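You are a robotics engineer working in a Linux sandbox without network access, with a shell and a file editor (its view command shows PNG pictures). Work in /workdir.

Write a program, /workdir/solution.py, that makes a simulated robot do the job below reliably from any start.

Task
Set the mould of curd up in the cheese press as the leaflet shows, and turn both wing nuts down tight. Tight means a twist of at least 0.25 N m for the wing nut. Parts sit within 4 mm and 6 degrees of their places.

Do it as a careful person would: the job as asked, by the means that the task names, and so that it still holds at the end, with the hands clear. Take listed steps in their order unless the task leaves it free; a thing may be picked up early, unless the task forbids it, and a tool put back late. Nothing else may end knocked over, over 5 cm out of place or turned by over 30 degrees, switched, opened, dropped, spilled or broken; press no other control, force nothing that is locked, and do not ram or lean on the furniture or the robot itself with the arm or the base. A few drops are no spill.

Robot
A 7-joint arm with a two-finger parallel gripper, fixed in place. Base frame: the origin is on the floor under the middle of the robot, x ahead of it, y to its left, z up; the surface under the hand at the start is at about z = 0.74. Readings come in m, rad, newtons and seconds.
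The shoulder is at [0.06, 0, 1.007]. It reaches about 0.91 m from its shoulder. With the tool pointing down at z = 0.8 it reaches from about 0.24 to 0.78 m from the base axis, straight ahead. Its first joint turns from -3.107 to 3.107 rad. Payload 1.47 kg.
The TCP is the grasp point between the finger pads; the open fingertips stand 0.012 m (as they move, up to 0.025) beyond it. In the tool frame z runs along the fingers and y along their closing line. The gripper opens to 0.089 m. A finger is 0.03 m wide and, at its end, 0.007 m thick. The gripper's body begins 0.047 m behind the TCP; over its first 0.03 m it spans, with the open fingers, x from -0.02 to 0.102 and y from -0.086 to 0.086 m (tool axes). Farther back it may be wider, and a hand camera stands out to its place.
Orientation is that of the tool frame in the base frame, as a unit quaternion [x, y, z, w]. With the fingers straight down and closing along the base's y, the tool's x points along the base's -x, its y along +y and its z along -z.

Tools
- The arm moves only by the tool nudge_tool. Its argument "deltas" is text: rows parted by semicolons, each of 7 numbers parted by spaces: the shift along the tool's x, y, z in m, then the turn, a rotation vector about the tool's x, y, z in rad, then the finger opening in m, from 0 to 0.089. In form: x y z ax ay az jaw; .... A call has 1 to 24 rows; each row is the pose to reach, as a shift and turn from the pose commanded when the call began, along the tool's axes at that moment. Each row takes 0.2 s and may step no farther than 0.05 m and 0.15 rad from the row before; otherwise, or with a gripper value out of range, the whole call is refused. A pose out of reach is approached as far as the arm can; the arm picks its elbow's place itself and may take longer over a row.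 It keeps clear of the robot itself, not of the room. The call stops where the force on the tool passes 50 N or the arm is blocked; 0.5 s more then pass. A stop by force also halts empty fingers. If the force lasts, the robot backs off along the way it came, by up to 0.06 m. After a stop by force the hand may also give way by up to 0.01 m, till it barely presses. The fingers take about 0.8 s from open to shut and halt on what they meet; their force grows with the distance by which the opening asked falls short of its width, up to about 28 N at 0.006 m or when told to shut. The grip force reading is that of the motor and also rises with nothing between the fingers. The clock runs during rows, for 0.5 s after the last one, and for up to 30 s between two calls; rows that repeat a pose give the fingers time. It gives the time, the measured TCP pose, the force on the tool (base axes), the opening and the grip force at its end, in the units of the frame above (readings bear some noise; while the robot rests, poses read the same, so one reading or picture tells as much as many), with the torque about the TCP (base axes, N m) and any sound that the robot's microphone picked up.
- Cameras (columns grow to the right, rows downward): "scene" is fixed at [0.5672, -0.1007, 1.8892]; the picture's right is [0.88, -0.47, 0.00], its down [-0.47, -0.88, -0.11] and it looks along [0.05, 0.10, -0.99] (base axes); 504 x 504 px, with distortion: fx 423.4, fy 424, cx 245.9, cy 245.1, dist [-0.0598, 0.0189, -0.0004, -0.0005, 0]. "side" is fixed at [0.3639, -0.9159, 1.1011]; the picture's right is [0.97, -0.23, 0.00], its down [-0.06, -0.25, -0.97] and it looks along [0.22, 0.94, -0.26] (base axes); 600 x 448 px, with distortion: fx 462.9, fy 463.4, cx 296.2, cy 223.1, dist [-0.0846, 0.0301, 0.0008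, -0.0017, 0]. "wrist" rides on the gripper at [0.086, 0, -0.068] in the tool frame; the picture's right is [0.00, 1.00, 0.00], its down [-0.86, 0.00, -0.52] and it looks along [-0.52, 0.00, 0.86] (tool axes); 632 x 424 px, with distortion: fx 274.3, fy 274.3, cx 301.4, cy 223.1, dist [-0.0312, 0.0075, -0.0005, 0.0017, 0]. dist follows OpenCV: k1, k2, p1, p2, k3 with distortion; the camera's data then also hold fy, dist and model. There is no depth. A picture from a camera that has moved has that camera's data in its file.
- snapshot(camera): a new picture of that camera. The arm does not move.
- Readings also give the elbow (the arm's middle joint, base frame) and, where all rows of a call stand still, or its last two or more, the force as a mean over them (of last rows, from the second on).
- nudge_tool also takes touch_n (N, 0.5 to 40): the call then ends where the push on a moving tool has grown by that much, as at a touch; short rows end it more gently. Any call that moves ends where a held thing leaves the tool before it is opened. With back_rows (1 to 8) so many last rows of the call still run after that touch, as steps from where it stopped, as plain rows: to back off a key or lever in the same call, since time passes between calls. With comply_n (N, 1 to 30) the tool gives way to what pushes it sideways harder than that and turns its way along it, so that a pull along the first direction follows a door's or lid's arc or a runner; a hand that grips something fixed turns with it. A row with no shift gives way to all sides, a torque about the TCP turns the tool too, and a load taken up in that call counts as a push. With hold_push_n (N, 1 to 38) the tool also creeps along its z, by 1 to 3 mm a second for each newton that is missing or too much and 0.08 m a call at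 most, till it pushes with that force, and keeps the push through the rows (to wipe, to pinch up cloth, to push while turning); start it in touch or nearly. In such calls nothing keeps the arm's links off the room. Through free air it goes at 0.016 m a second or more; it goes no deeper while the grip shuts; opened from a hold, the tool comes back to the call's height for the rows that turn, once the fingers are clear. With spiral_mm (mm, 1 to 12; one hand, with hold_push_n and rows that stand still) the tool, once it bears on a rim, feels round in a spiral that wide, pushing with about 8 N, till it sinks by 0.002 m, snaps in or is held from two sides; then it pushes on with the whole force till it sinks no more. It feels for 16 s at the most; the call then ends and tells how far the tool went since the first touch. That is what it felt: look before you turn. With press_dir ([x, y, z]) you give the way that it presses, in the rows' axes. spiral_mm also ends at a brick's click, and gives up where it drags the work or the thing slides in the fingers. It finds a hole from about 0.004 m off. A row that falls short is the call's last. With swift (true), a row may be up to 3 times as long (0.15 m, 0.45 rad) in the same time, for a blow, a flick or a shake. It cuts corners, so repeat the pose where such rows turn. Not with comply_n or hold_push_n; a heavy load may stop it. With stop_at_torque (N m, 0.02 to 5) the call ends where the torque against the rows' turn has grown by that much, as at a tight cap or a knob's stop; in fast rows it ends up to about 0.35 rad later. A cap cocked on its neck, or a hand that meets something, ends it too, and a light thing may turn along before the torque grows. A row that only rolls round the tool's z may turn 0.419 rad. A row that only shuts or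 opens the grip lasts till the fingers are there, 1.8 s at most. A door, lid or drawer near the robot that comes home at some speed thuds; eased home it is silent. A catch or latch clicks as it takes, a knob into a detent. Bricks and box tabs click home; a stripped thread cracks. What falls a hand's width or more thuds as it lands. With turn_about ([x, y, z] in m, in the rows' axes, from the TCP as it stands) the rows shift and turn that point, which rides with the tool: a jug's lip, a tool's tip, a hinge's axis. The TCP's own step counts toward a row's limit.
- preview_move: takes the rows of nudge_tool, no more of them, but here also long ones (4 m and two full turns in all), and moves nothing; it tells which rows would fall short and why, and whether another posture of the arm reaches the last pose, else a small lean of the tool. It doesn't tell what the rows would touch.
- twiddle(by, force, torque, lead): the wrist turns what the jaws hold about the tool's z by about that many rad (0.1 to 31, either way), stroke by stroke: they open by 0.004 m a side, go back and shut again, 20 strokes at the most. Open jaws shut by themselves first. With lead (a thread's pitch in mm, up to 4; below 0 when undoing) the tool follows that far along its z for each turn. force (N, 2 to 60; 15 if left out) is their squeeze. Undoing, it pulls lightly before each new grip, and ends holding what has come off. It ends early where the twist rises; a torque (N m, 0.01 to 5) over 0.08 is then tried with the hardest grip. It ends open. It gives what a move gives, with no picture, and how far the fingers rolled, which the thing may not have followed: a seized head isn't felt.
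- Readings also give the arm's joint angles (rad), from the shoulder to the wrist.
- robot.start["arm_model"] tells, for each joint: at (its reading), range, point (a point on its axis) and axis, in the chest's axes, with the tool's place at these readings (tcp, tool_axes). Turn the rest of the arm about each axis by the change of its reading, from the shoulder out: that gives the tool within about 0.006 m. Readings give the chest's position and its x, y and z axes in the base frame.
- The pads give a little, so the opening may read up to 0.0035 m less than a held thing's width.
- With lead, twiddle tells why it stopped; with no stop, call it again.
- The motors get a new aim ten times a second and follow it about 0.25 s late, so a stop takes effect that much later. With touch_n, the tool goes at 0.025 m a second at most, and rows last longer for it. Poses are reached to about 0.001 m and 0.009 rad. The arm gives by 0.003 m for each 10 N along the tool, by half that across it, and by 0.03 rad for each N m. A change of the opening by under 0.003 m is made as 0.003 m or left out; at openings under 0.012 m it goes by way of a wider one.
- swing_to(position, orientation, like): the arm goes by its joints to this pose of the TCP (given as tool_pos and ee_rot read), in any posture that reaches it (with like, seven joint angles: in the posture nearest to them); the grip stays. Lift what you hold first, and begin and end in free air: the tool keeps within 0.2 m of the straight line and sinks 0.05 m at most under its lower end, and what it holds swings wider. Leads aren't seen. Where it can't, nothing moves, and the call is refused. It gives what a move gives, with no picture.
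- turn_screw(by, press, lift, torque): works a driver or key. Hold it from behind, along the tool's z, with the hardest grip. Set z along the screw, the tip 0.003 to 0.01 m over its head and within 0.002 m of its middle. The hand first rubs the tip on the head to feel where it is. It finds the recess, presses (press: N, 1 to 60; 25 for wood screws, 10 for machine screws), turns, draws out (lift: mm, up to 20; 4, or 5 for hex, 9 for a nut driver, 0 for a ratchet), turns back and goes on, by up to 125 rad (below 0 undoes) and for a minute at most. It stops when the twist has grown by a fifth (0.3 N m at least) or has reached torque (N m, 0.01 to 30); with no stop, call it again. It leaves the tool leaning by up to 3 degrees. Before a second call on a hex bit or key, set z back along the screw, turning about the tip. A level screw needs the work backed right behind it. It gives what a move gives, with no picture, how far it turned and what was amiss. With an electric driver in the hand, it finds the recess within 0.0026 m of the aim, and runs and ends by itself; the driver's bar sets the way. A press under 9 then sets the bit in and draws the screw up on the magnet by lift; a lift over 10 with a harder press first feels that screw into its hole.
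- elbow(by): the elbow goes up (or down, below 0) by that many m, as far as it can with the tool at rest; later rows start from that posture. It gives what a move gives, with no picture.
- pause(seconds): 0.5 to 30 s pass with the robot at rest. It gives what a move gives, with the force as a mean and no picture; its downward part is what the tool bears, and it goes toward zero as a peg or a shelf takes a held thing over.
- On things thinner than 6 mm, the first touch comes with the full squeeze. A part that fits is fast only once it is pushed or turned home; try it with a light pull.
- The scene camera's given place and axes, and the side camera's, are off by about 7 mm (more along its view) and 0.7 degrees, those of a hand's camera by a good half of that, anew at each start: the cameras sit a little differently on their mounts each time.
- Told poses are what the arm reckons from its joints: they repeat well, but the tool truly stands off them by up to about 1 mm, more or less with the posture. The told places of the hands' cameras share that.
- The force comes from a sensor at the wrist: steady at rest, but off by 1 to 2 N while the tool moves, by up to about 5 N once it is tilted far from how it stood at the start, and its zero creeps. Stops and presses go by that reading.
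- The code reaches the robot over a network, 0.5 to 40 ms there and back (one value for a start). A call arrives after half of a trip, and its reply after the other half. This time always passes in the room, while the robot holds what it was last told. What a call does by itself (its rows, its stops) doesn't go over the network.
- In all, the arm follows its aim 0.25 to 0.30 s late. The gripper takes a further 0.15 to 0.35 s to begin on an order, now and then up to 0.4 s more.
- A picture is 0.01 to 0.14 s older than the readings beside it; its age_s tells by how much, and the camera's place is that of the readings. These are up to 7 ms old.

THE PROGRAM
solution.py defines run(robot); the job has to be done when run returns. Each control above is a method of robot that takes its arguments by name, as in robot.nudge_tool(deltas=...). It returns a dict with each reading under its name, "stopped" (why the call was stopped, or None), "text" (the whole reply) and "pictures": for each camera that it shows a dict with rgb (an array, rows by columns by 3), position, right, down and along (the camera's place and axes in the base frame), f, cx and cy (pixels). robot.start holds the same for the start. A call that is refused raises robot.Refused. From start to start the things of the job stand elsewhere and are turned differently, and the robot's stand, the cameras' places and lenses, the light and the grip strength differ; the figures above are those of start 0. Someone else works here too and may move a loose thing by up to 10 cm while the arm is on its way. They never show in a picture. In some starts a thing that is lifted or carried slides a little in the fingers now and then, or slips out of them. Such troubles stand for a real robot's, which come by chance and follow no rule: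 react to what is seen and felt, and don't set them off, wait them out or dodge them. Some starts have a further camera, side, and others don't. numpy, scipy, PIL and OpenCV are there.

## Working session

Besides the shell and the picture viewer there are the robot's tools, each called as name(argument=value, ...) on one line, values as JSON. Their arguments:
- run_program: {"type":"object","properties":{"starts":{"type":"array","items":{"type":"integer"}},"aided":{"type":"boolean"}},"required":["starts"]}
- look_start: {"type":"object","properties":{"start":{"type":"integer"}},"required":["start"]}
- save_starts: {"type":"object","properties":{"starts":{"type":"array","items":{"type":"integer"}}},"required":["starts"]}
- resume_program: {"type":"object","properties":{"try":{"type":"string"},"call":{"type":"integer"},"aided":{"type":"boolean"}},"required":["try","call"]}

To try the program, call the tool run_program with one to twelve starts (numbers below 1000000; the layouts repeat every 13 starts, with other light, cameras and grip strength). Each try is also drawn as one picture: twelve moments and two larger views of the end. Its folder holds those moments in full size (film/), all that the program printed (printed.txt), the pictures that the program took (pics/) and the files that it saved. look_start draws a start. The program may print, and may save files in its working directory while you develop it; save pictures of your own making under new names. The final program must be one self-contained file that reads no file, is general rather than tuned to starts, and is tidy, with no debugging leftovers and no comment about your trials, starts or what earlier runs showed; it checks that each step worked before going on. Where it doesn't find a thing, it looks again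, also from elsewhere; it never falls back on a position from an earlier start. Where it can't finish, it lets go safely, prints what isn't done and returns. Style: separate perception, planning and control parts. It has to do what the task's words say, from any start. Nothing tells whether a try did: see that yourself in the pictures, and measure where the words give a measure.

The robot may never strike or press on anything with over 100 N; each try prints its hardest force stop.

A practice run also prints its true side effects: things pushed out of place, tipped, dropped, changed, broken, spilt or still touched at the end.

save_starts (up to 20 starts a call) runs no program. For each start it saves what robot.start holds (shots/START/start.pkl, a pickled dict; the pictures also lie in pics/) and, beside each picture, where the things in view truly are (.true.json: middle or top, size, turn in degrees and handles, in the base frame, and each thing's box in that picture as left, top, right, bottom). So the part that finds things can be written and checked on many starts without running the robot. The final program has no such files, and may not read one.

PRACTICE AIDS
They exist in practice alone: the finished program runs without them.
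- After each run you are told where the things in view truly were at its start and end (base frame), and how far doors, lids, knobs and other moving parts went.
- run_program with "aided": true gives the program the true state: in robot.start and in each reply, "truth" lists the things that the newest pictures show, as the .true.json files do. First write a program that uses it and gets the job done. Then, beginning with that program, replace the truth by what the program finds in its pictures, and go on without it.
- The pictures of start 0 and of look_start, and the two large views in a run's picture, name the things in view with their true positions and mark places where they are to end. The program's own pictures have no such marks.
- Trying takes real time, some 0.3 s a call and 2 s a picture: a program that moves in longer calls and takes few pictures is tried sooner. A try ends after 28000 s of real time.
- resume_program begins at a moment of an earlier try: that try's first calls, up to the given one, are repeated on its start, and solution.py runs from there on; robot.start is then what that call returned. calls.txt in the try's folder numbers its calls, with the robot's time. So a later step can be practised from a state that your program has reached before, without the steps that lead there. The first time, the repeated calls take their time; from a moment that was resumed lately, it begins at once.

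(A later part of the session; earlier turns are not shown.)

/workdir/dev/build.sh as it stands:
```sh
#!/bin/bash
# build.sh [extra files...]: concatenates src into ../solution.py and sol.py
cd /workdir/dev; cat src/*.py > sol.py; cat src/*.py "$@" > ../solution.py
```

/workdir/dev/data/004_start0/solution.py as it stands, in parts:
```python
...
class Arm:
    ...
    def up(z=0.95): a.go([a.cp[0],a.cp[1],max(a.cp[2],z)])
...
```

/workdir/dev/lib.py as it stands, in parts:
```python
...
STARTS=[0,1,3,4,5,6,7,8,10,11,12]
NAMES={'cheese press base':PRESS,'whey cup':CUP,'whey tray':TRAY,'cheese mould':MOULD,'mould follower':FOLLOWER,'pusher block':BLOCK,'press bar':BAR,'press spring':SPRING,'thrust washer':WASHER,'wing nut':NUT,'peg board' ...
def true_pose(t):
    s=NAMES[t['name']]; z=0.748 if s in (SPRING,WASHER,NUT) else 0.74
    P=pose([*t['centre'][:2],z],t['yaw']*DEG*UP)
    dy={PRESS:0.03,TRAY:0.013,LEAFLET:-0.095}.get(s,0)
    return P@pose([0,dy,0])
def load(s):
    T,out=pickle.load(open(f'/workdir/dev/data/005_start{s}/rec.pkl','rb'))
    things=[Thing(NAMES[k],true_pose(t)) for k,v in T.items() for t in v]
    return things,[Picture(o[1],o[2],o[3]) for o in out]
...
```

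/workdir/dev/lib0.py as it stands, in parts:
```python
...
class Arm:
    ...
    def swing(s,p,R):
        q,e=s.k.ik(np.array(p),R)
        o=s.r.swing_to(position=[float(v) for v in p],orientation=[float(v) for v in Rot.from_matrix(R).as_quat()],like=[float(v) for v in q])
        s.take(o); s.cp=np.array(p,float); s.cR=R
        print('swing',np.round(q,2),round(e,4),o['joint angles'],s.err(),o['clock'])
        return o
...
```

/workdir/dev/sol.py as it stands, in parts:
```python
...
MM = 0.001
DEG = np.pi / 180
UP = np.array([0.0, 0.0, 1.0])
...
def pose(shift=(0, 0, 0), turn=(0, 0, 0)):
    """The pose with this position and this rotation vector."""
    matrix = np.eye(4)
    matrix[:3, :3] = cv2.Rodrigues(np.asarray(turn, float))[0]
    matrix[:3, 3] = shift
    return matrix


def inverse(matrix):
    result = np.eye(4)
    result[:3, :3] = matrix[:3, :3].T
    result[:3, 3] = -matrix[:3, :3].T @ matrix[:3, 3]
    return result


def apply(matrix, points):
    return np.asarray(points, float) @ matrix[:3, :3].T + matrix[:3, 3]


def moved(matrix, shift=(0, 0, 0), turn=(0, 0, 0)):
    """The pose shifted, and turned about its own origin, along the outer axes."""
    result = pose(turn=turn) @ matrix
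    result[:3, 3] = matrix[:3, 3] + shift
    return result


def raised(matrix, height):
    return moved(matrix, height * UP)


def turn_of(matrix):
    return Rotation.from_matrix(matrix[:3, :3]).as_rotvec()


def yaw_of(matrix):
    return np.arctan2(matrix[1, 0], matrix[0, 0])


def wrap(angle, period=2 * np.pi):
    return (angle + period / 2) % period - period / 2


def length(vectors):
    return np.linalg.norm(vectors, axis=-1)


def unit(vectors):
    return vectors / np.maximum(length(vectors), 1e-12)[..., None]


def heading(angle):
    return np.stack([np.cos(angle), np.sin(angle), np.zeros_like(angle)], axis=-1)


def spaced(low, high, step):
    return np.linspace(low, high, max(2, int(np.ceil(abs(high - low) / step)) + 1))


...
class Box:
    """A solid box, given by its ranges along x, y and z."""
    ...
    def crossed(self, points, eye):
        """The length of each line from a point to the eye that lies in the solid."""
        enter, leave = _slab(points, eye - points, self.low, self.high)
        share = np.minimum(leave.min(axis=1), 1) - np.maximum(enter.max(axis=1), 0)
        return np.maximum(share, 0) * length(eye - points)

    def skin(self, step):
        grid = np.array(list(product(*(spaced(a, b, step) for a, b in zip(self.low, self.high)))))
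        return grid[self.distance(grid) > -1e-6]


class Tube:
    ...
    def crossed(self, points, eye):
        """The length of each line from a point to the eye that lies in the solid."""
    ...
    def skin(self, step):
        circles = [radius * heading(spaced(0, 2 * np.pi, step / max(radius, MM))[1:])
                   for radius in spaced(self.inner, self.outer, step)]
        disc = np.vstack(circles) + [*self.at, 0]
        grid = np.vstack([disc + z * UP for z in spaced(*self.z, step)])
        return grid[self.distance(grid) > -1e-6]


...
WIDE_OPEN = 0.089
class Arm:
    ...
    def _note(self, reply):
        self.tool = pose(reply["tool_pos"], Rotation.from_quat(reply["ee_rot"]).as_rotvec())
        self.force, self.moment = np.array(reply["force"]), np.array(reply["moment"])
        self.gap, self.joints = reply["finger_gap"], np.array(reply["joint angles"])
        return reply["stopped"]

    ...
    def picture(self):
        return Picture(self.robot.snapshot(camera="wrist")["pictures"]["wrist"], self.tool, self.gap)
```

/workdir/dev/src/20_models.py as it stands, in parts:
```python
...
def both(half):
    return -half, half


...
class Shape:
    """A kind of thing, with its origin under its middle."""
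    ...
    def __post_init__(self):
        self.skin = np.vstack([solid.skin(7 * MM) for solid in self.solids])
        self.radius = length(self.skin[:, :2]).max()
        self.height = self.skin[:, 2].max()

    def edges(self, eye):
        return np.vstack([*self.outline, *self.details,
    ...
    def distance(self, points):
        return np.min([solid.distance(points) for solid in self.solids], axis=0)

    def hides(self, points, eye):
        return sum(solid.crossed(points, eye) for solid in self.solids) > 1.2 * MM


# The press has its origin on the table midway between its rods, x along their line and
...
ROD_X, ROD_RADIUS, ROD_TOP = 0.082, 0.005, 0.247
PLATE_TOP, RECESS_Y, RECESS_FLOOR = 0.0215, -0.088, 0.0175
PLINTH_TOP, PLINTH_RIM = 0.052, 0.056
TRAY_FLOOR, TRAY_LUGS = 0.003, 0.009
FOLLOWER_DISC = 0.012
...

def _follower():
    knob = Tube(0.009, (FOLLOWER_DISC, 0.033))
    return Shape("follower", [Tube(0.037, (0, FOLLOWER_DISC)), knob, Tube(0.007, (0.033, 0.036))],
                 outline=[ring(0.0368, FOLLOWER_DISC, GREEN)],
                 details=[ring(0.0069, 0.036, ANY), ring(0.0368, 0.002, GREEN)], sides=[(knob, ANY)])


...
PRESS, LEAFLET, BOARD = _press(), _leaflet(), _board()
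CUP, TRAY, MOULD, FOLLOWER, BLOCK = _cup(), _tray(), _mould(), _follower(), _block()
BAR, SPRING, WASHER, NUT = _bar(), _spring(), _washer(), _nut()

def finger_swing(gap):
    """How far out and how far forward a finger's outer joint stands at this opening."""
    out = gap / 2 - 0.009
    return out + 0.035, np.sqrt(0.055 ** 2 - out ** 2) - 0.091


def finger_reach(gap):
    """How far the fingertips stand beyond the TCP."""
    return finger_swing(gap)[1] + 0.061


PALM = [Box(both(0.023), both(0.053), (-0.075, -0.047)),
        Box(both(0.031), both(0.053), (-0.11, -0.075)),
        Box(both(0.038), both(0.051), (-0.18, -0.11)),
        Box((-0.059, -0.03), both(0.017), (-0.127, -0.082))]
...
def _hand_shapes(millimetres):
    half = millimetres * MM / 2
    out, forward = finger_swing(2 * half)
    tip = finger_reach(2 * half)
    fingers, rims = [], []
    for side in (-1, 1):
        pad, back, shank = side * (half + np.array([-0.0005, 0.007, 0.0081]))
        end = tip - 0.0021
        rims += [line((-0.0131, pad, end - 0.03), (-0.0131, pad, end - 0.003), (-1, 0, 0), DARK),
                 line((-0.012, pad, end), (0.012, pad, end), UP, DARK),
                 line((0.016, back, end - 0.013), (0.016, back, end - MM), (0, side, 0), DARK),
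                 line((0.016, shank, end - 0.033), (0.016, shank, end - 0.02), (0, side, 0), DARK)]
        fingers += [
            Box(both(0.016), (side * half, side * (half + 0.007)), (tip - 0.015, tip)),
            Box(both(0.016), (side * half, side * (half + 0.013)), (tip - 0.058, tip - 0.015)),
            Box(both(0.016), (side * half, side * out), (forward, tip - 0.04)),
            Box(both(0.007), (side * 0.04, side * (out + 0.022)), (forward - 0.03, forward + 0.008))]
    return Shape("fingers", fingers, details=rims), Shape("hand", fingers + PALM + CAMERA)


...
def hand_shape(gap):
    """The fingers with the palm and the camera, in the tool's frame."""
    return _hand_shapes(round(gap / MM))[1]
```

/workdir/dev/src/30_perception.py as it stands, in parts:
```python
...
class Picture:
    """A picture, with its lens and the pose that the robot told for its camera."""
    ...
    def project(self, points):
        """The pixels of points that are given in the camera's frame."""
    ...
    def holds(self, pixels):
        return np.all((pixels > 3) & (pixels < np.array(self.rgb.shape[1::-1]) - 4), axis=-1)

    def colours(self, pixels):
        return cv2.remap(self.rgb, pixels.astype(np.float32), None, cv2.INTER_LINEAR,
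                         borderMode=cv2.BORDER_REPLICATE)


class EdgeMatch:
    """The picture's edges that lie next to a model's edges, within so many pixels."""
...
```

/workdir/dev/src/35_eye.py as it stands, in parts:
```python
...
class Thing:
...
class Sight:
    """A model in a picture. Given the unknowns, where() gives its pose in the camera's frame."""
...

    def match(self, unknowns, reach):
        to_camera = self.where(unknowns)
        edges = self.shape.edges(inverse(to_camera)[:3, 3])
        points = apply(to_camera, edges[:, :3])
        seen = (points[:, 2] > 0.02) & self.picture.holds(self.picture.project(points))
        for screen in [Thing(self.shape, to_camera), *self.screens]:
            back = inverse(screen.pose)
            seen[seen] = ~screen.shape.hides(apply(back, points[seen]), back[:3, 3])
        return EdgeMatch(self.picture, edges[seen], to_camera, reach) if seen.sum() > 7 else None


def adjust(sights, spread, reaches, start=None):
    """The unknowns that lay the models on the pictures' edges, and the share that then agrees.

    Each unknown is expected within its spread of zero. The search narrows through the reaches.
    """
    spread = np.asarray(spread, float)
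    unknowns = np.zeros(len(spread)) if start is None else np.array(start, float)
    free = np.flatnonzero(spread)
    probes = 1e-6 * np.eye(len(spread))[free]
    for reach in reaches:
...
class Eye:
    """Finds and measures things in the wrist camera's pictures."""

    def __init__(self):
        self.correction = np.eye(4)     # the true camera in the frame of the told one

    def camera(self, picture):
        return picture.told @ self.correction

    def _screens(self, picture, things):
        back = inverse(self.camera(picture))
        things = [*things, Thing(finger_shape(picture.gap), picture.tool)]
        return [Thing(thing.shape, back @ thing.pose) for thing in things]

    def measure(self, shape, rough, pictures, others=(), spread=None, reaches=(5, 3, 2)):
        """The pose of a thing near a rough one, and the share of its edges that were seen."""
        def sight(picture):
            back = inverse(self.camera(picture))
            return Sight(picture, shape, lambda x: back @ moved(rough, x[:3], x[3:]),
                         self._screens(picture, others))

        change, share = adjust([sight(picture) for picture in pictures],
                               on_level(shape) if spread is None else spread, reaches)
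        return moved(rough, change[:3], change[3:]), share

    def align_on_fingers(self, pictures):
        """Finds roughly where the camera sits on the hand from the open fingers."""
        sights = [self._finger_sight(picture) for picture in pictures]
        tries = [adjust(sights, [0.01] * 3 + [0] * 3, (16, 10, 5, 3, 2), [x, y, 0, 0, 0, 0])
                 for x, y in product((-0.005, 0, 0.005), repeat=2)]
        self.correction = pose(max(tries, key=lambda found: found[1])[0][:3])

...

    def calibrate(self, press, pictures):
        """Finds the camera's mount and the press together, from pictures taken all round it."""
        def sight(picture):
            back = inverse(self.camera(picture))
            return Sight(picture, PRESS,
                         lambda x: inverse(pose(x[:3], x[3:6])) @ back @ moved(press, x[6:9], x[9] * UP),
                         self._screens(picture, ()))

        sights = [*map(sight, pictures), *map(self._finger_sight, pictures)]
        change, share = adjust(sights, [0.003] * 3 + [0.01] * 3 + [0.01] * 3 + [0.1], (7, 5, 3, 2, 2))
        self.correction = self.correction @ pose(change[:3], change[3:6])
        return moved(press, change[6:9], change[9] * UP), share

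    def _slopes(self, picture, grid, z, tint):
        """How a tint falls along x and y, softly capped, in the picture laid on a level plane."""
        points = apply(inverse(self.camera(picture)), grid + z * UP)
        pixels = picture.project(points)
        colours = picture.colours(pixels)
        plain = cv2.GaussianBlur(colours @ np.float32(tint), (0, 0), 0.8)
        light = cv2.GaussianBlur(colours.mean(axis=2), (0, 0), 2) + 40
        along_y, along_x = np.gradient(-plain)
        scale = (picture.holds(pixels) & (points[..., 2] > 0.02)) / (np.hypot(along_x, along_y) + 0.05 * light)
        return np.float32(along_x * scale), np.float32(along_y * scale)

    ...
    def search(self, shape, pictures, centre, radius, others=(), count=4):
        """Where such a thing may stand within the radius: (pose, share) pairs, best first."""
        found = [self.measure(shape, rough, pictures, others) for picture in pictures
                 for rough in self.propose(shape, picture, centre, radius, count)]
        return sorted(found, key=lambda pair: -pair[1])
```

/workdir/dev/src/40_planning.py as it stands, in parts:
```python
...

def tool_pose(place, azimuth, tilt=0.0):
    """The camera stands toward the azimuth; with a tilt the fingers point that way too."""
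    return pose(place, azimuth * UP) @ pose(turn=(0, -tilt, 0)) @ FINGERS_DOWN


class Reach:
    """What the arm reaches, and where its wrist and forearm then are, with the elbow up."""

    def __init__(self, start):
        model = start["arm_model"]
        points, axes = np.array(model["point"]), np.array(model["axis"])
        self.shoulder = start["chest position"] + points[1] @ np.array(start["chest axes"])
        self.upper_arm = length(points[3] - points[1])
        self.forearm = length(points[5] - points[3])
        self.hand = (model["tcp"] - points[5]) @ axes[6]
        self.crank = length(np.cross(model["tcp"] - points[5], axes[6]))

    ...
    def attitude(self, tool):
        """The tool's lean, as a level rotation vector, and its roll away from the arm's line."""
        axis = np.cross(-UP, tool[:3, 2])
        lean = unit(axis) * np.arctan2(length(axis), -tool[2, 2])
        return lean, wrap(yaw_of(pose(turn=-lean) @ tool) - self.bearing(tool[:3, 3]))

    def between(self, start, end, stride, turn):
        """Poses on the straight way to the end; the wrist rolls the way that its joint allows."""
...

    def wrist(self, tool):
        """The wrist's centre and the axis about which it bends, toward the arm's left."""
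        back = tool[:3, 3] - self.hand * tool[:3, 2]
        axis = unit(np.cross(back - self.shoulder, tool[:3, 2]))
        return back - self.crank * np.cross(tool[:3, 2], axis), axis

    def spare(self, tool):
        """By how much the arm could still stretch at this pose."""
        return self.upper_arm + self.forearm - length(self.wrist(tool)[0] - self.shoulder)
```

```bash
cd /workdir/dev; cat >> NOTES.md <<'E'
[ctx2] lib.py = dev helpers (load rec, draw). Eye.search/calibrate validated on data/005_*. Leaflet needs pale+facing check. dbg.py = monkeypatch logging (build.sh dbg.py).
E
python - <<'E'
p='src/35_eye.py'; s=open(p).read()
s=s.replace('''    def _slopes(self''','''    def paleness(self, points, pictures):
        """The share of those points in view that look white or light grey."""
        pale = []
        for picture in pictures:
            pixels = picture.project(apply(inverse(self.camera(picture)), points))
            colours = picture.colours(pixels[None])[0][picture.holds(pixels)]
            pale += list(colours.min(axis=1) > np.maximum(0.75 * colours.max(axis=1), 70))
        return sum(pale) / max(len(pale), 1)

    def _slopes(self''')
s=s.replace('''        return sorted(found, key=lambda pair: -pair[1])
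''','''        return sorted(found, key=lambda pair: -pair[1])

    def in_hand(self, shape, hold, picture, others=()):
        """The pose of a held thing in the tool's frame, and the share of its edges seen."""
        tool = inverse(self.camera(picture)) @ picture.tool
        pads = pose((0, 0, finger_reach(picture.gap) - 0.008))

        def slid(change):
            return pads @ pose(change[:3], change[3:]) @ inverse(pads) @ hold

        sight = Sight(picture, shape, lambda x: tool @ slid(x), self._screens(picture, others))
        change, share = adjust([sight], [0.004, 0.0003, 0.004, 0.003, 0.1, 0.01], (12, 8, 5, 3, 2))
        return slid(change), share
''')
open(p,'w').write(s)
E
cat > src/36_scene.py <<'E'
class Scene:
    """The things that have been seen, and where they stand."""
    SURE = 0.55         # the share of a thing's edges that has to be seen to find it
    LIKELY = 0.4        # and to confirm it where it is expected
    NEAR = (8, 5, 3, 2)

    def __init__(self, eye, table):
        self.eye, self.table = eye, table
        self.press = None
        self.loose, self.seated = [], []

    def things(self, but=None):
        return [thing for thing in (self.press, *self.seated, *self.loose) if thing not in (but, None)]

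    def stock(self, shape):
        return [thing for thing in self.loose if thing.shape is shape]

    def ground(self, place):
        """The height of the top on which a loose thing would stand there."""
        foot = np.array([[place[0], place[1], self.table + MM]])
        tops = {BOARD: BOARD.height, PRESS: PLATE_TOP}
        return self.table + max([tops[thing.shape] for thing in self.things()
                                 if thing.shape in tops and thing.distance(foot)[0] < 0], default=0)

    def candidates(self, shape, pictures, centre, radius):
        """Free places within the radius where such a thing is seen, the surest first."""
        small = shape.radius < BOARD.radius / 2
        found = []
        for top in (0, BOARD.height, PLATE_TOP) if small else (0,):
            middle = np.array([centre[0], centre[1], self.table + top])
            found += self.eye.search(shape, pictures, middle, radius, self.things())
        things = [Thing(shape, seen) for seen, share in sorted(found, key=lambda pair: -pair[1])
                  if share >= self.SURE and abs(self.ground(seen[:3, 3]) - seen[2, 3]) < MM]
        return [thing for thing in things if not any(map(thing.overlaps, self.things()))]

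    def discover(self, shape, pictures, centre, radius, most=1):
        """Adds so many things of the shape, as far as they are seen, and gives the first."""
        new = []
        for thing in self.candidates(shape, pictures, centre, radius):
            if shape is LEAFLET and not self._faces_robot(thing, pictures):
                continue
            if len(new) < most and not any(map(thing.overlaps, new)):
                new.append(thing)
        self.loose += new
        return new[0] if new else None

    def _faces_robot(self, leaflet, pictures):
        sheet = apply(leaflet.pose, LEAFLET.skin[::20])
        return leaflet.pose[:2, 1] @ unit(leaflet.place[:2]) > 0.3 and self.eye.paleness(sheet, pictures) > 0.5

    def in_view(self, thing, picture):
        return self.eye.exposed(thing, picture, self.things(but=thing)) > 0.7

    def refresh(self, picture):
        """Measures the loose things in view anew, and follows those that have been moved."""
        for thing in [thing for thing in self.loose if thing.shape is not LEAFLET]:
            if not self.in_view(thing, picture):
                continue
            seen, share = self.eye.measure(thing.shape, thing.pose, [picture], self.things(but=thing),
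                                           reaches=self.NEAR)
            if share >= self.SURE:
                thing.pose = seen
                continue
            self.loose.remove(thing)
            elsewhere = self.candidates(thing.shape, [picture], thing.place, 0.13)
            thing.pose = elsewhere[0].pose if elsewhere else thing.pose
            self.loose.append(thing)

    def confirm(self, thing, pictures, spread=None):
        """Measures a thing where it is expected. Tells whether it is there."""
        seen, share = self.eye.measure(thing.shape, thing.pose, pictures, self.things(but=thing),
                                       spread, self.NEAR)
        if share >= self.LIKELY:
            thing.pose = seen
        return share >= self.LIKELY

    def confirm_press(self, picture, held=()):
        """Measures the press anew; what is seated in it goes along."""
        seen, share = self.eye.measure(PRESS, self.press.pose, [picture], [*self.things(but=self.press), *held],
                                       reaches=self.NEAR)
        if share >= self.LIKELY:
            change = seen @ inverse(self.press.pose)
            for thing in (self.press, *self.seated):
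                thing.pose = change @ thing.pose
        return share >= self.LIKELY


E
python - <<'E'
p='src/35_eye.py'; s=open(p).read()
s=s.replace('''    def match(self, unknowns, reach):
        to_camera = self.where(unknowns)
        edges = self.shape.edges(inverse(to_camera)[:3, 3])
        points = apply(to_camera, edges[:, :3])
        seen = (points[:, 2] > 0.02) & self.picture.holds(self.picture.project(points))
        for screen in [Thing(self.shape, to_camera), *self.screens]:
            back = inverse(screen.pose)
            seen[seen] = ~screen.shape.hides(apply(back, points[seen]), back[:3, 3])
        return EdgeMatch(self.picture, edges[seen], to_camera, reach) if seen.sum() > 7 else None
''','''    def match(self, unknowns, reach):
        to_camera = self.where(unknowns)
        edges = self.shape.edges(inverse(to_camera)[:3, 3])
        seen = self.picture.shows(apply(to_camera, edges[:, :3]),
                                  [Thing(self.shape, to_camera), *self.screens])
        return EdgeMatch(self.picture, edges[seen], to_camera, reach) if seen.sum() > 7 else None
''')
s=s.replace('''    def measure(self, shape, rough''','''    def exposed(self, thing, picture, others):
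        """The share of a thing's outline that the picture should show."""
        points = apply(inverse(self.camera(picture)) @ thing.pose, np.vstack(thing.shape.outline)[:, :3])
        return picture.shows(points, self._screens(picture, others)).mean()

    def measure(self, shape, rough''')
open(p,'w').write(s)
p='src/30_perception.py'; s=open(p).read()
s=s.replace('''    def colours(self''','''    def shows(self, points, screens):
        """Which points are in view and behind none of the screens, all in the camera's frame."""
        seen = (points[:, 2] > 0.02) & self.holds(self.project(points))
        for screen in screens:
            back = inverse(screen.pose)
            seen[seen] = ~screen.shape.hides(apply(back, points[seen]), back[:3, 3])
        return seen

    def colours(self''')
open(p,'w').write(s)
p='src/20_models.py'; s=open(p).read()
s=s.replace('''        self.height = self.skin[:, 2].max()
''','''        self.height = self.skin[:, 2].max()
        self.bounds = Box(*zip(self.skin.min(axis=0), self.skin.max(axis=0)))
''')
s=s.replace('''    def hides(self, points, eye):
''','''    def hides(self, points, eye):
        if not self.bounds.crossed(points, eye).any():
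            return np.zeros(len(points), bool)
''')
s=s.replace('''Shape("fingers", fingers, details=rims)''','''Shape("fingers", fingers + PALM[:1], details=rims)''')
open(p,'w').write(s)
E
cat > src/42_steps.py <<'E'
@dataclass
class Grip:
    """The ways in which a kind of thing may be held."""
    width: float
    lowest: float               # the height of the fingertips over the thing's foot
    bite: float                 # the length over which the pads bear on it
    tilts: tuple                # of the hand, in degrees, the best first
    spots: tuple = ()           # (x, y, azimuth) on the thing; none if it is round
    play: float = 0.008         # the room beside each open finger

    @property
    def opening(self):
        return min(self.width + 2 * self.play, WIDE_OPEN)

    def hold(self, x, y, azimuth, tilt):
        """The pose of the held thing in the tool's frame."""
        height = self.lowest + PAD_HALF * np.sin(tilt) + self.bite / 2 * np.cos(tilt)
        pads = tool_pose((x, y, height), azimuth, tilt)
        return inverse(pads @ pose((0, 0, self.bite / 2 - finger_reach(self.width))))


GRIPS = {
    CUP: Grip(0.0445, 0.008, 0.02, (20, 30, 10, 0)),
    TRAY: Grip(0.024, 0.001, 0.012, (15, 25, 35, 5), [(0, -0.0695, np.pi / 2)]),
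    MOULD: Grip(0.082, 0.032, 0.026, (30, 38, 45, 52, 20)),
    FOLLOWER: Grip(0.018, 0.0145, 0.016, (10, 0, 18), play=0.007),
    BLOCK: Grip(0.05, 0.026, 0.018, (15, 25, 5)),
    BAR: Grip(0.034, 0.002, 0.012, (0, 10, 20), [(0.025, 0, 0), (0.018, 0, 0)]),
    SPRING: Grip(0.0225, 0.018, 0.018, (20, 30, 10, 0)),
    WASHER: Grip(0.03, 0.001, 0.006, (0, 5, 10), play=0.006),
    NUT: Grip(0.021, 0.003, 0.012, (0,), [(0, 0, 0)]),
}


@dataclass(eq=False)
class Step:
    """A step of the leaflet. Heights are those of the part's foot."""
    shape: Shape
    at: tuple                   # its place, in the frame of the press
    on: "Step" = None           # the step whose part bears it; none for the press itself
    rise: float = 0.0           # its height over the foot of what bears it
    mouth: float = None         # the height at which it enters that; none if it goes on the rods
    slack: float = 0.003        # how far its height may differ
    part: Thing = None          # once it is seated


def leaflet_steps():
    rods = [(x, 0) for x in both(ROD_X)]
    cup = Step(CUP, (0, RECESS_Y), None, RECESS_FLOOR, PLATE_TOP)
    tray = Step(TRAY, (0, 0), None, PLINTH_TOP, PLINTH_RIM)
    mould = Step(MOULD, (0, 0), tray, TRAY_FLOOR, TRAY.height)
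    follower = Step(FOLLOWER, (0, 0), mould, MOULD.height / 2, MOULD.height, slack=0.02)
    block = Step(BLOCK, (0, 0), follower, FOLLOWER_DISC, FOLLOWER.height)
    lower_bar = Step(BAR, (0, 0), block, BLOCK.height)
    springs = [Step(SPRING, at, lower_bar, BAR.height) for at in rods]
    upper_bar = Step(BAR, (0, 0), springs[0], SPRING.height)
    washers = [Step(WASHER, at, upper_bar, BAR.height) for at in rods]
    nuts = [Step(NUT, washer.at, washer, WASHER.height) for washer in washers]
    return [cup, tray, mould, follower, block, lower_bar, *springs, upper_bar, *washers], nuts


def seat_of(step, press):
    """The pose in which a step's part is to end, and how far above that it enters its guide."""
    bearer = step.on.part if step.on else press
    seat = press.pose @ pose((*step.at, 0))
    seat[2, 3] = bearer.place[2] + step.rise
    if step.mouth is None:
        return seat, press.place[2] + ROD_TOP - seat[2, 3]
    if step.on:
        seat[:2, 3] = bearer.place[:2]
    return seat, step.mouth - step.rise


@dataclass
class Grasp:
    hold: np.ndarray            # the thing in the tool's frame
    turn: float                 # of the hand about the thing, where it is picked up
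    seat_turn: float            # and where it is put down

    def tool(self, thing_pose, turn):
        return thing_pose @ pose(turn=turn * UP) @ inverse(self.hold)


class Planner:
    """Chooses grasps and paths that the arm reaches and that keep the hand off the things."""
    LEAST_SPARE = 0.004
    MOST_ROLL = 2.4
    HOVER = 0.025               # the height of a part over its mouth while it is lined up

    def __init__(self, reach, scene):
        self.reach, self.scene = reach, scene

    def room(self, tool, gap, things, load=None):
        """The hand's least distance from the things, as a share of what it should keep."""
        points = hand_shape(gap).skin[::3]
        wanted = np.minimum(0.005 + 0.13 * (finger_reach(gap) - points[:, 2]), 0.025)
        if load:
            carried = apply(load.pose, load.shape.skin[::2])
            points, wanted = np.vstack([points, carried]), np.append(wanted, [0.018] * len(carried))
        joints = self.reach.wrist_line(tool)
        points = np.vstack([apply(tool, points), joints])
        girth = np.append(np.zeros(len(wanted)), [self.reach.GIRTH] * len(joints))
        wanted = np.append(wanted, [0.03] * len(joints))
        least = 1.0
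        for thing in things:
            if length(thing.place[:2] - tool[:2, 3]) > thing.shape.radius + 0.45:
                continue
            local = apply(inverse(thing.pose), points)
            near = thing.shape.bounds.distance(local) - girth < wanted
            if near.any():
                least = min(least, ((thing.shape.distance(local[near]) - girth[near]) / wanted[near]).min())
        return least

    def within_reach(self, tool):
        """The pose, drawn toward the robot as far as is needed to reach it."""
        inward = -2 * MM * heading(self.reach.bearing(tool[:3, 3]))
        while self.reach.spare(tool) < self.LEAST_SPARE:
            tool = moved(tool, inward)
        return tool

    def _merit(self, tool, rise, gap, things):
        """How well the hand gets down to a pose from so far above it; below zero if it cannot."""
        roll = abs(self.reach.attitude(tool)[1])
        spare = min(self.reach.spare(tool), self.reach.spare(raised(tool, rise)))
        if roll > self.MOST_ROLL or spare < self.LEAST_SPARE / 2:
            return -1.0
        room = min(self.room(raised(tool, height), gap, things) for height in spaced(4 * MM, rise, 0.04))
        return room + 0.4 * min(spare / 0.03, 1) - 0.06 * roll if room > 0.4 else -1.0

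    def grasp(self, thing, grip, seat, entry):
        """The best way to take a thing and to bring it down to a seat from the entry's height."""
        period, others = thing.shape.period, self.scene.things(but=thing)
        turns = np.arange(0, 2 * np.pi - 0.01, period or 15 * DEG)
        best, best_merit = None, 0.0
        for rank, (tilt, spot) in enumerate(product(grip.tilts, grip.spots or [(0, 0, 0)])):
            grasp = Grasp(grip.hold(*spot, tilt * DEG), 0, 0)
            taking = [self._merit(grasp.tool(thing.pose, turn), lift_for(thing.shape), grip.opening, others)
                      for turn in turns]
            if max(taking) < 0:
                continue
            putting = [self._merit(grasp.tool(seat, turn), entry, grip.opening, others) for turn in turns]
            merit = max(taking) + max(putting) - 0.08 * rank
            if max(putting) > 0 and merit > best_merit:
                best_merit = merit
                best = Grasp(grasp.hold, turns[np.argmax(taking)], turns[np.argmax(putting)])
        return best

    def path(self, start, end, gap, load=None):
        """Waypoints to the end: the shortest clear way, or else the one with the most room."""
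        things = self.scene.things()
        below = hand_shape(gap).skin if load is None else apply(load.pose, load.shape.skin)
        hang = max(tool[2, 3] - apply(tool, below)[:, 2].min() for tool in (start, end))
        lowest = self.scene.table + MOULD.height + 0.02 + hang
        ways = [[end]] if length(end[:2, 3] - start[:2, 3]) < 0.03 else []
        for height, out, back in product(np.arange(lowest, lowest + 0.27, 0.035), (0, 0.1), (0, 0.1, 0.17)):
            corners = [moved(tool, max(height - tool[2, 3], 0) * UP
                             - inward * heading(self.reach.bearing(tool[:3, 3])))
                       for tool, inward in ((start, out), (end, back))]
            if all(length(corner[:2, 3]) > 0.3 for corner in corners) or not out + back:
                ways.append([*map(self.within_reach, corners), end])
        ways.sort(key=lambda way: length(np.diff([tool[:3, 3] for tool in (start, *way)], axis=0)).sum())

        enough = min(self.room(tool, gap, things, load) for tool in (start, end)) - 0.05
        best, best_room = None, -np.inf
        for way in ways:
            room = 1.0
            for tool in self.reach.through(start, way, 0.015, 0.15):
                room = min(room, self.room(tool, gap, things, load), self.reach.spare(tool) / MM)
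                if room <= best_room:
                    break
            if room > best_room:
                best, best_room = way, room
            if room >= enough:
                break
        return best


def lift_for(shape):
    """How far above its grasp the hand looks at a thing, and how far it lifts it."""
    return shape.height - GRIPS[shape].lowest + 0.04


E
python - <<'E'
p='src/40_planning.py'; s=open(p).read()
s=s.replace('''    def __init__(self, start):
        model''','''    GIRTH = 0.05

    def __init__(self, start):
        model''').replace('''elbow up."""

    GIRTH''','''elbow up."""
    GIRTH''')
s=s.replace('''    def wrist(self, tool):''','''    def through(self, start, waypoints, stride, turn):
        return [tool for first, second in zip([start, *waypoints], waypoints)
                for tool in self.between(first, second, stride, turn)]

    def wrist(self, tool):''')
s=s.replace('''    def spare(self, tool):''','''    def wrist_line(self, tool):
        """Points along the middle of the wrist, of the motor at its side and of the forearm."""
        centre, axis = self.wrist(tool)
        forearm = unit(self.shoulder + 0.15 * UP - centre)
        return np.array([*(tool[:3, 3] - share * self.hand * tool[:3, 2] for share in (0.75, 1)), centre,
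                         *(centre - 0.05 * axis + way * forearm for way in (0, 0.05, 0.1, 0.15))])

    def spare(self, tool):''')
open(p,'w').write(s)
p='src/20_models.py'; s=open(p).read()
s=s.replace('''def finger_swing(gap):''','''WIDE_OPEN, PAD_HALF = 0.089, 0.016


def finger_swing(gap):''')
open(p,'w').write(s)
E
cat > src/50_arm.py <<'E'
# ======================================================================================
# Control: moves
# ======================================================================================

class Mishap(Exception):
    """A step has gone wrong and may be tried again."""


class Arm:
    """Moves the tool to poses in the base frame and keeps the newest readings."""
    MOST_ROWS = 24

    def __init__(self, robot):
        self.robot, self.reach = robot, Reach(robot.start)
        self.opening = WIDE_OPEN
        self._note(robot.start)

    def _note(self, reply):
        self.tool = pose(reply["tool_pos"], Rotation.from_quat(reply["ee_rot"]).as_rotvec())
        self.force, self.moment = np.array(reply["force"]), np.array(reply["moment"])
        self.gap, self.joints = reply["finger_gap"], np.array(reply["joint angles"])
        return reply["stopped"]

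    def follow(self, poses, **options):
        """Goes through the poses, one row each. Gives the reason if it was stopped."""
        for first in range(0, len(poses), self.MOST_ROWS):
            targets = poses[first:first + self.MOST_ROWS]
            steps = [inverse(self.tool) @ target for target in targets]
            rows = [[*step[:3, 3], *turn_of(step), self.opening] for step in steps]
            text = "; ".join(" ".join(f"{value:.5f}" for value in row) for row in rows)
            if stopped := self._note(self.robot.nudge_tool(deltas=text, **options)):
                return stopped
            if not self.near(targets[-1], 0.008, 0.025):
                return "out of reach"
        return None

    def near(self, target, shift, turn):
        miss = inverse(self.tool) @ target
        return length(miss[:3, 3]) < shift and length(turn_of(miss)) < turn

    def go(self, *waypoints, stride=0.035, turn=0.12):
        if stopped := self.follow(self.reach.through(self.tool, waypoints, stride, turn)):
            raise Mishap(f"the arm was stopped on its way ({stopped})")

    def settle(self, target):
        """Goes to a pose nearby as exactly as the joints allow."""
        for _ in range(4):
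            if not self.near(target, 0.3 * MM, 0.004):
                self.go(target, stride=0.01)

    def lower(self, stages, force):
        """Goes straight down by (depth, stride) stages. Tells whether it met something."""
        poses, depth = [], 0.0
        for end, stride in stages:
            if end > depth:
                poses += [raised(self.tool, -way) for way in spaced(depth, end, stride)[1:]]
                depth = end
        return self.follow(poses, touch_n=force) is not None

    def lift(self, height, stride=0.015):
        self.go(raised(self.tool, height), stride=stride)

    def set_jaws(self, opening):
        if opening != self.opening:
            self.opening = opening
            self.follow([self.tool])

    def swing(self, target):
        """Goes to a pose in free air by the joints, and ends with the elbow up."""
        like = [self.reach.bearing(target[:3, 3]), 0.3, 0, 1.6, 0, 1.2, -self.reach.attitude(target)[1]]
        self._note(self.robot.swing_to(position=target[:3, 3].tolist(), like=[float(angle) for angle in like],
                                       orientation=Rotation.from_matrix(target[:3, :3]).as_quat().tolist()))

    def raise_elbow(self):
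        if abs(self.joints[2]) > 0.3:
            self._note(self.robot.elbow(by=0.2))

    def picture(self):
        return Picture(self.robot.snapshot(camera="wrist")["pictures"]["wrist"], self.tool, self.gap)


E
cat > src/60_skills.py <<'E'
# ======================================================================================
# Control: skills
# ======================================================================================

TABLE = 0.74
STOCK = {BOARD: 1, TRAY: 1, BAR: 2, MOULD: 1, FOLLOWER: 1, BLOCK: 1, CUP: 1, LEAFLET: 1}
SMALL_STOCK = {WASHER: 2, NUT: 2, SPRING: 2}


class Worker:
    def __init__(self, robot):
        self.arm, self.eye = Arm(robot), Eye()
        self.scene = Scene(self.eye, TABLE)
        self.planner = Planner(self.arm.reach, self.scene)
        self.load = None        # the held thing, in the tool's frame

    def travel(self, target):
        target = self.planner.within_reach(target)
        way = self.planner.path(self.arm.tool, target, self.arm.gap, self.load)
        self.arm.go(*way, stride=0.025 if self.load else 0.035)
        self.arm.raise_elbow()

    def overview(self, bearing):
        place = self.arm.reach.shoulder * [1, 1, 0] + 0.52 * heading(bearing) + (TABLE + 0.35) * UP
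        return tool_pose(place, bearing, 25 * DEG)

    def look_at(self, place, height):
        bearing = self.arm.reach.bearing(place)
        spot = np.array([place[0], place[1], self.scene.table + height]) - 0.06 * heading(bearing)
        self.travel(tool_pose(spot, bearing, 25 * DEG))
        return self.arm.picture()

    def survey(self):
        arm, scene = self.arm, self.scene
        bearings = sorted(np.array([-28, 8, 40]) * DEG, reverse=arm.tool[1, 3] > 0)
        arm.lift(max(TABLE + 0.36 - arm.tool[2, 3], 0.0), stride=0.03) if False else None
        arm.follow([raised(arm.tool, h) for h in spaced(0, max(TABLE + 0.36 - arm.tool[2, 3], 0), 0.03)[1:]])
        arm.swing(self.overview(bearings[0]))
        wide = [arm.picture()]
        for bearing in bearings[1:]:
            arm.go(self.overview(bearing))
            wide.append(arm.picture())
        self.eye.align_on_fingers(wide)
        middle = np.array([0.6, 0.05, TABLE])
        press = self.eye.search(PRESS, wide, middle, 0.4)[0][0]
        close = []
        for azimuth in (100, 0, -100):
            view = tool_pose(apply(press, (0, -0.03, 0.3)), arm.reach.bearing(press[:3, 3]) + azimuth * DEG)
            arm.go(self.planner.within_reach(view))
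            close.append(arm.picture())
        press, share = self.eye.calibrate(press, wide + close)
        scene.press, scene.table = Thing(PRESS, press), press[2, 3]
        for shape, count in STOCK.items():
            scene.discover(shape, wide, middle, 0.6, count)
        board = scene.stock(BOARD)[0]
        near = [self.look_at(board.place, 0.16)]
        for shape, count in SMALL_STOCK.items():
            scene.discover(shape, near, board.place, 0.2, count)

    def pick(self, thing, grip, seat, entry):
        arm, scene = self.arm, self.scene
        lift = lift_for(thing.shape)
        for _ in range(3):
            grasp = self.planner.grasp(thing, grip, seat, entry)
            if grasp is None:
                raise Mishap(f"there is no way to grip the {thing.shape.name}")
            planned = thing.pose
            self.travel(raised(grasp.tool(thing.pose, grasp.turn), lift))
            arm.set_jaws(grip.opening)
            picture = arm.picture()
            scene.refresh(picture)
            if not scene.confirm(thing, [picture]):
                raise Mishap(f"the {thing.shape.name} is no longer where it was")
            if length(thing.place - planned[:3, 3]) < 0.006 and abs(wrap(yaw_of(thing.pose) - yaw_of(planned))) < 0.15:
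                break
        target = grasp.tool(thing.pose, grasp.turn)
        arm.settle(raised(target, lift - 0.03))
        if arm.lower([(lift - 0.035, 5 * MM), (lift - 0.03, MM)], force=6):
            raise Mishap(f"the fingers met something at the {thing.shape.name}")
        arm.settle(target)
        arm.set_jaws(grip.width - 0.008)
        if not grip.width - 0.005 < arm.gap < grip.width + 0.002:
            raise Mishap(f"the fingers did not close on the {thing.shape.name}")
        picture = arm.picture()
        scene.confirm(thing, [picture])
        self.load = Thing(thing.shape, inverse(arm.tool) @ thing.pose @ pose(turn=grasp.turn * UP))
        self.gripped = picture
        scene.loose.remove(thing)
        arm.lift(lift)
        return grasp

    def line_up(self, step, turn):
        arm, scene = self.arm, self.scene

        def aim(height):
            seat, entry = seat_of(step, scene.press)
            return raised(seat, entry + height) @ pose(turn=turn * UP) @ inverse(self.load.pose)

        self.travel(aim(self.planner.HOVER))
        picture = arm.picture()
        before, _ = self.eye.in_hand(step.shape, self.load.pose, self.gripped)
        now, share = self.eye.in_hand(step.shape, self.load.pose, picture)
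        scene.confirm_press(picture, [Thing(step.shape, arm.tool @ self.load.pose)])
        arm.settle(aim(3 * MM))

    def seat(self, step):
        arm, scene, grip = self.arm, self.scene, GRIPS[step.shape]
        seat, entry = seat_of(step, scene.press)
        thing = min(scene.stock(step.shape), key=lambda thing: length(thing.place[:2]))
        grasp = self.pick(thing, grip, seat, entry)
        self.line_up(step, grasp.seat_turn)
        depth = entry + 3 * MM
        touched = arm.lower([(min(8 * MM, depth), MM), (depth - step.slack, 4 * MM),
                             (depth + step.slack + 2 * MM, MM)], force=4)
        part = Thing(step.shape, arm.tool @ self.load.pose)
        if abs(part.place[2] - seat[2, 3]) > step.slack:
            raise Mishap(f"the {step.shape.name} did not go down to its seat")
        arm.set_jaws(grip.opening)
        self.load = None
        arm.lift(lift_for(step.shape))
        part.pose = pose(part.place, yaw_of(part.pose) * UP)
        scene.seated.append(part)
        step.part = part
        picture = arm.picture()
        scene.confirm_press(picture)
        scene.confirm(part, [picture])


def run(robot):
    worker = Worker(robot)
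    worker.survey()
    parts, nuts = leaflet_steps()
    worker.steps = parts, nuts
    for step in parts:
        worker.seat(step)
E
cat > dbg.py <<'E'


# ---------------- debugging hooks (dev only) ----------------
import pickle as _pk, time as _tm, traceback as _tb, os as _os
np.set_printoptions(precision=1, suppress=True, linewidth=200)
_LOG=[]; _PICS=[]; _S={'n':0,'truth':None,'t0':_tm.time(),'w':None}
def _log(*a):
    with open('log.txt','a') as f: f.write(f"[{_S['n']}] "+' '.join(str(x) for x in a)+'\n')
def _p(M): return f"{M[:3,3]*1e3} r{turn_of(M)/DEG}"
_TN={'cheese press base':'press','cheese mould':'mould','mould follower':'follower','press spring':'spring','thrust washer':'washer'}
def _terr(shape,P):
    T=[t for t in (_S['truth'] or []) if _TN.get(t['name'],t['name'])==shape.name and 'centre' in t]
    if not T: return ''
    c=apply(P,(shape.bounds.low+shape.bounds.high)/2)
    t=min(T,key=lambda t:length(c-t['centre']))
    return f" err{(c-t['centre'])*1e3}"+(f" yaw {wrap(yaw_of(P)-t['yaw']*DEG,shape.period)/DEG:.1f}" if shape.period and 'yaw' in t else '')
class _Robot:
    def __init__(s,r): s._r=r; s.start=r.start; s.Refused=r.Refused
    def __getattr__(s,name):
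        def f(**k):
            _S['n']+=1
            try: o=getattr(s._r,name)(**k)
            except s._r.Refused as e: _log('REFUSED',name,e,str(k)[:200]); raise
            if name=='snapshot':
                _S['truth']=o.get('truth'); w=_S['w']
                d=dict(o['pictures'][k['camera']]); d['rgb']=cv2.imencode('.png',d['rgb'])[1]
                _PICS.append(dict(n=_S['n'],data=d,tool=w.arm.tool,gap=w.arm.gap,truth=o.get('truth'),corr=w.eye.correction,
                    things=[(t.shape.name,t.pose.copy()) for t in w.scene.things()],load=w.load and (w.load.shape.name,w.load.pose.copy())))
                _log('pic',len(_PICS)-1)
            else:
                d=k.get('deltas','').split(';'); kk={a:b for a,b in k.items() if a not in('deltas','position','orientation','like')}
                snd=[l for l in o['text'].split('\n') if 'sound' in l.lower() or 'heard' in l.lower()]
                _log('   ',name[:5],len(d),kk or '','->',np.array(o['tool_pos'])*1e3,'F',np.array(o['force']),'M',np.array(o['moment'])*100,'gap',round(o['finger_gap']*1e3,1),'t',round(o['clock']),
                     'J',np.array(o['joint angles']),('STOP '+o['stopped'][:60]) if o['stopped'] else '',*snd)
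            return o
        return f
def _wrap(cls,name,after=None,before=None):
    if not hasattr(cls,name): return
    g=getattr(cls,name)
    def f(self,*a,**k):
        b=before(self,*a,**k) if before else None
        t=_tm.process_time(); r=g(self,*a,**k)
        if after: after(self,r,b,_tm.process_time()-t,*a,**k)
        return r
    setattr(cls,name,f)
_wrap(Worker,'__init__',before=lambda s,r:_S.update(w=s))
_wrap(Eye,'measure',after=lambda s,r,b,t,*a,**k:_S.update(share=r[1]))
_wrap(Eye,'calibrate',after=lambda s,r,b,t,*a:_log('calibrate',_p(s.correction),round(r[1],2),_terr(PRESS,r[0])))
_wrap(Eye,'in_hand',after=lambda s,r,b,t,shape,hold,pic,*a:_log('in_hand',shape.name,'d',(r[0]-hold)[:3,3]*1e3,turn_of(r[0]@inverse(hold))/DEG,round(r[1],2),_terr(shape,pic.tool@r[0])))
_wrap(Scene,'discover',after=lambda s,r,b,t,shape,*a:_log('discover',shape.name,[f'{x.place*1e3}{_terr(shape,x.pose)}' for x in s.stock(shape)],f'{t:.1f}s'))
_wrap(Scene,'confirm',before=lambda s,th,*a,**k:th.pose.copy(),after=lambda s,r,b,t,th,*a,**k:_log('confirm',th.shape.name,r,round(_S['share'],2),'d',(th.pose-b)[:3,3]*1e3,_terr(th.shape,th.pose)))
_wrap(Scene,'confirm_press',before=lambda s,*a:s.press.pose.copy(),after=lambda s,r,b,t,*a:_log('press',r,round(_S['share'],2),'d',(s.press.pose-b)[:3,3]*1e3,f'{wrap(yaw_of(s.press.pose)-yaw_of(b))/DEG:.2f}',_terr(PRESS,s.press.pose)))
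_wrap(Scene,'refresh',before=lambda s,*a,**k:{t:t.place.copy() for t in s.loose},after=lambda s,r,b,t,*a,**k:_log('refresh',[(x.shape.name,(x.place-b[x])*1e3) for x in s.loose if x in b and length(x.place-b[x])>0.003],f'{t:.1f}s'))
_wrap(Planner,'grasp',after=lambda s,r,b,t,th,*a:_log('grasp',th.shape.name,r and f"tilt {np.arccos(-r.hold[2,2])/DEG:.0f} roll {s.reach.attitude(r.tool(th.pose,r.turn))[1]:.1f} -> {s.reach.attitude(r.tool(a[1],r.seat_turn))[1]:.1f} room {s.room(raised(r.tool(th.pose,r.turn),.004),a[0].opening,s.scene.things(th)):.2f} {s.room(raised(r.tool(a[1],r.seat_turn),.004),a[0].opening,s.scene.things(th)):.2f}",f'{t:.1f}s'))
_wrap(Planner,'path',after=lambda s,r,b,t,st,en,gap,load=None:_log('path',r and [(x[:3,3]*1e3).round() for x in r],r and 'room %.2f'%min(s.room(x,gap,s.scene.things(),load) for x in s.reach.through(st,r,0.015,0.15)),f'{t:.1f}s'))
def _state(w):
    steps=[x for l in w.steps for x in l] if isinstance(w.steps,tuple) else w.steps
    return dict(n=_S['n'],corr=w.eye.correction,table=w.scene.table,press=w.scene.press.pose,loose=[(t.shape.name,t.pose) for t in w.scene.loose],
                parts=[x.part and x.part.pose for x in steps],opening=w.arm.opening)
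_STATES=[]
_wrap(Worker,'seat',before=lambda s,st,*a:(_log('=====',st.shape.name),_STATES.append(_state(s))),after=lambda s,r,b,t,st,*a:(_log('seated',st.shape.name,st.part and _p(inverse(s.scene.press.pose)@st.part.pose)),_STATES.append(_state(s))))
_SH={s.name:s for s in (PRESS,LEAFLET,BOARD,CUP,TRAY,MOULD,FOLLOWER,BLOCK,BAR,SPRING,WASHER,NUT)}
def _restore(robot,path,n):
    st=[x for x in _pk.load(open(path,'rb'))[1] if x['n']==n][-1]
    w=Worker(robot); w.eye.correction=st['corr']; w.scene.table=st['table']; w.scene.press=Thing(PRESS,st['press']); w.arm.opening=st['opening']
    w.scene.loose=[Thing(_SH[a],b) for a,b in st['loose']]; w.steps=leaflet_steps(); _S['n']=n
    for x,p in zip([x for l in w.steps for x in l],st['parts']):
        if p is not None: x.part=Thing(x.shape,p); w.scene.seated.append(x.part)
    return w
_mi=Mishap.__init__
Mishap.__init__=lambda s,*a:(_log('MISHAP',*a),_mi(s,*a))[1]
_run=run
def run(robot):
    try: _run(_Robot(robot))
    except Exception as e: _log(_tb.format_exc()); print('EXC',repr(e))
    finally:
        _log('cpu',round(_tm.process_time()),'real',round(_tm.time()-_S['t0'])); _pk.dump((_PICS,_STATES),open('rec.pkl','wb'))
E
./build.sh dbg.py; python -c "
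import sys; sys.path.insert(0,'/workdir'); import solution"
cat > e7.py <<'E'
# offline planning over all layouts
from lib import *
import glob,json
def world(s):
    st=pickle.load(open(f'/workdir/shots/{s}/start.pkl','rb'))
    if s in STARTS: things=load(s)[0]
    else:
        T={}
        for f in glob.glob(f'/workdir/shots/{s}/**/*.true.json',recursive=True):
            d=json.load(open(f)); d=d['things'] if isinstance(d,dict) else d
            for t in d: T[(t['name'],tuple(t['centre']))]=t
        things=[Thing(NAMES[t['name']],true_pose(t)) for t in T.values() if t['name'] in NAMES]
    sc=Scene(Eye(),0.74); sc.press=[t for t in things if t.shape is PRESS][0]; sc.loose=[t for t in things if t.shape is not PRESS]
    return Planner(Reach(st),sc),sc
if __name__=='__main__':
  for s in map(int,sys.argv[1:]):
    pl,sc=world(s); parts,nuts=leaflet_steps(); cur=None; print('start',s,len(sc.loose))
    for st in parts+nuts:
        seat,entry=seat_of(st,sc.press); g=GRIPS[st.shape]
        if not sc.stock(st.shape): print('  missing',st.shape.name); st.part=Thing(st.shape,seat); sc.seated.append(st.part); continue
        th=min(sc.stock(st.shape),key=lambda t:length(t.place[:2])); t0=time.time()
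        r=pl.grasp(th,g,seat,entry); t1=time.time()
        msg=f'  {st.shape.name:12s} '
        if r:
            a,b=r.tool(th.pose,r.turn),r.tool(seat,r.seat_turn); o=sc.things(th)
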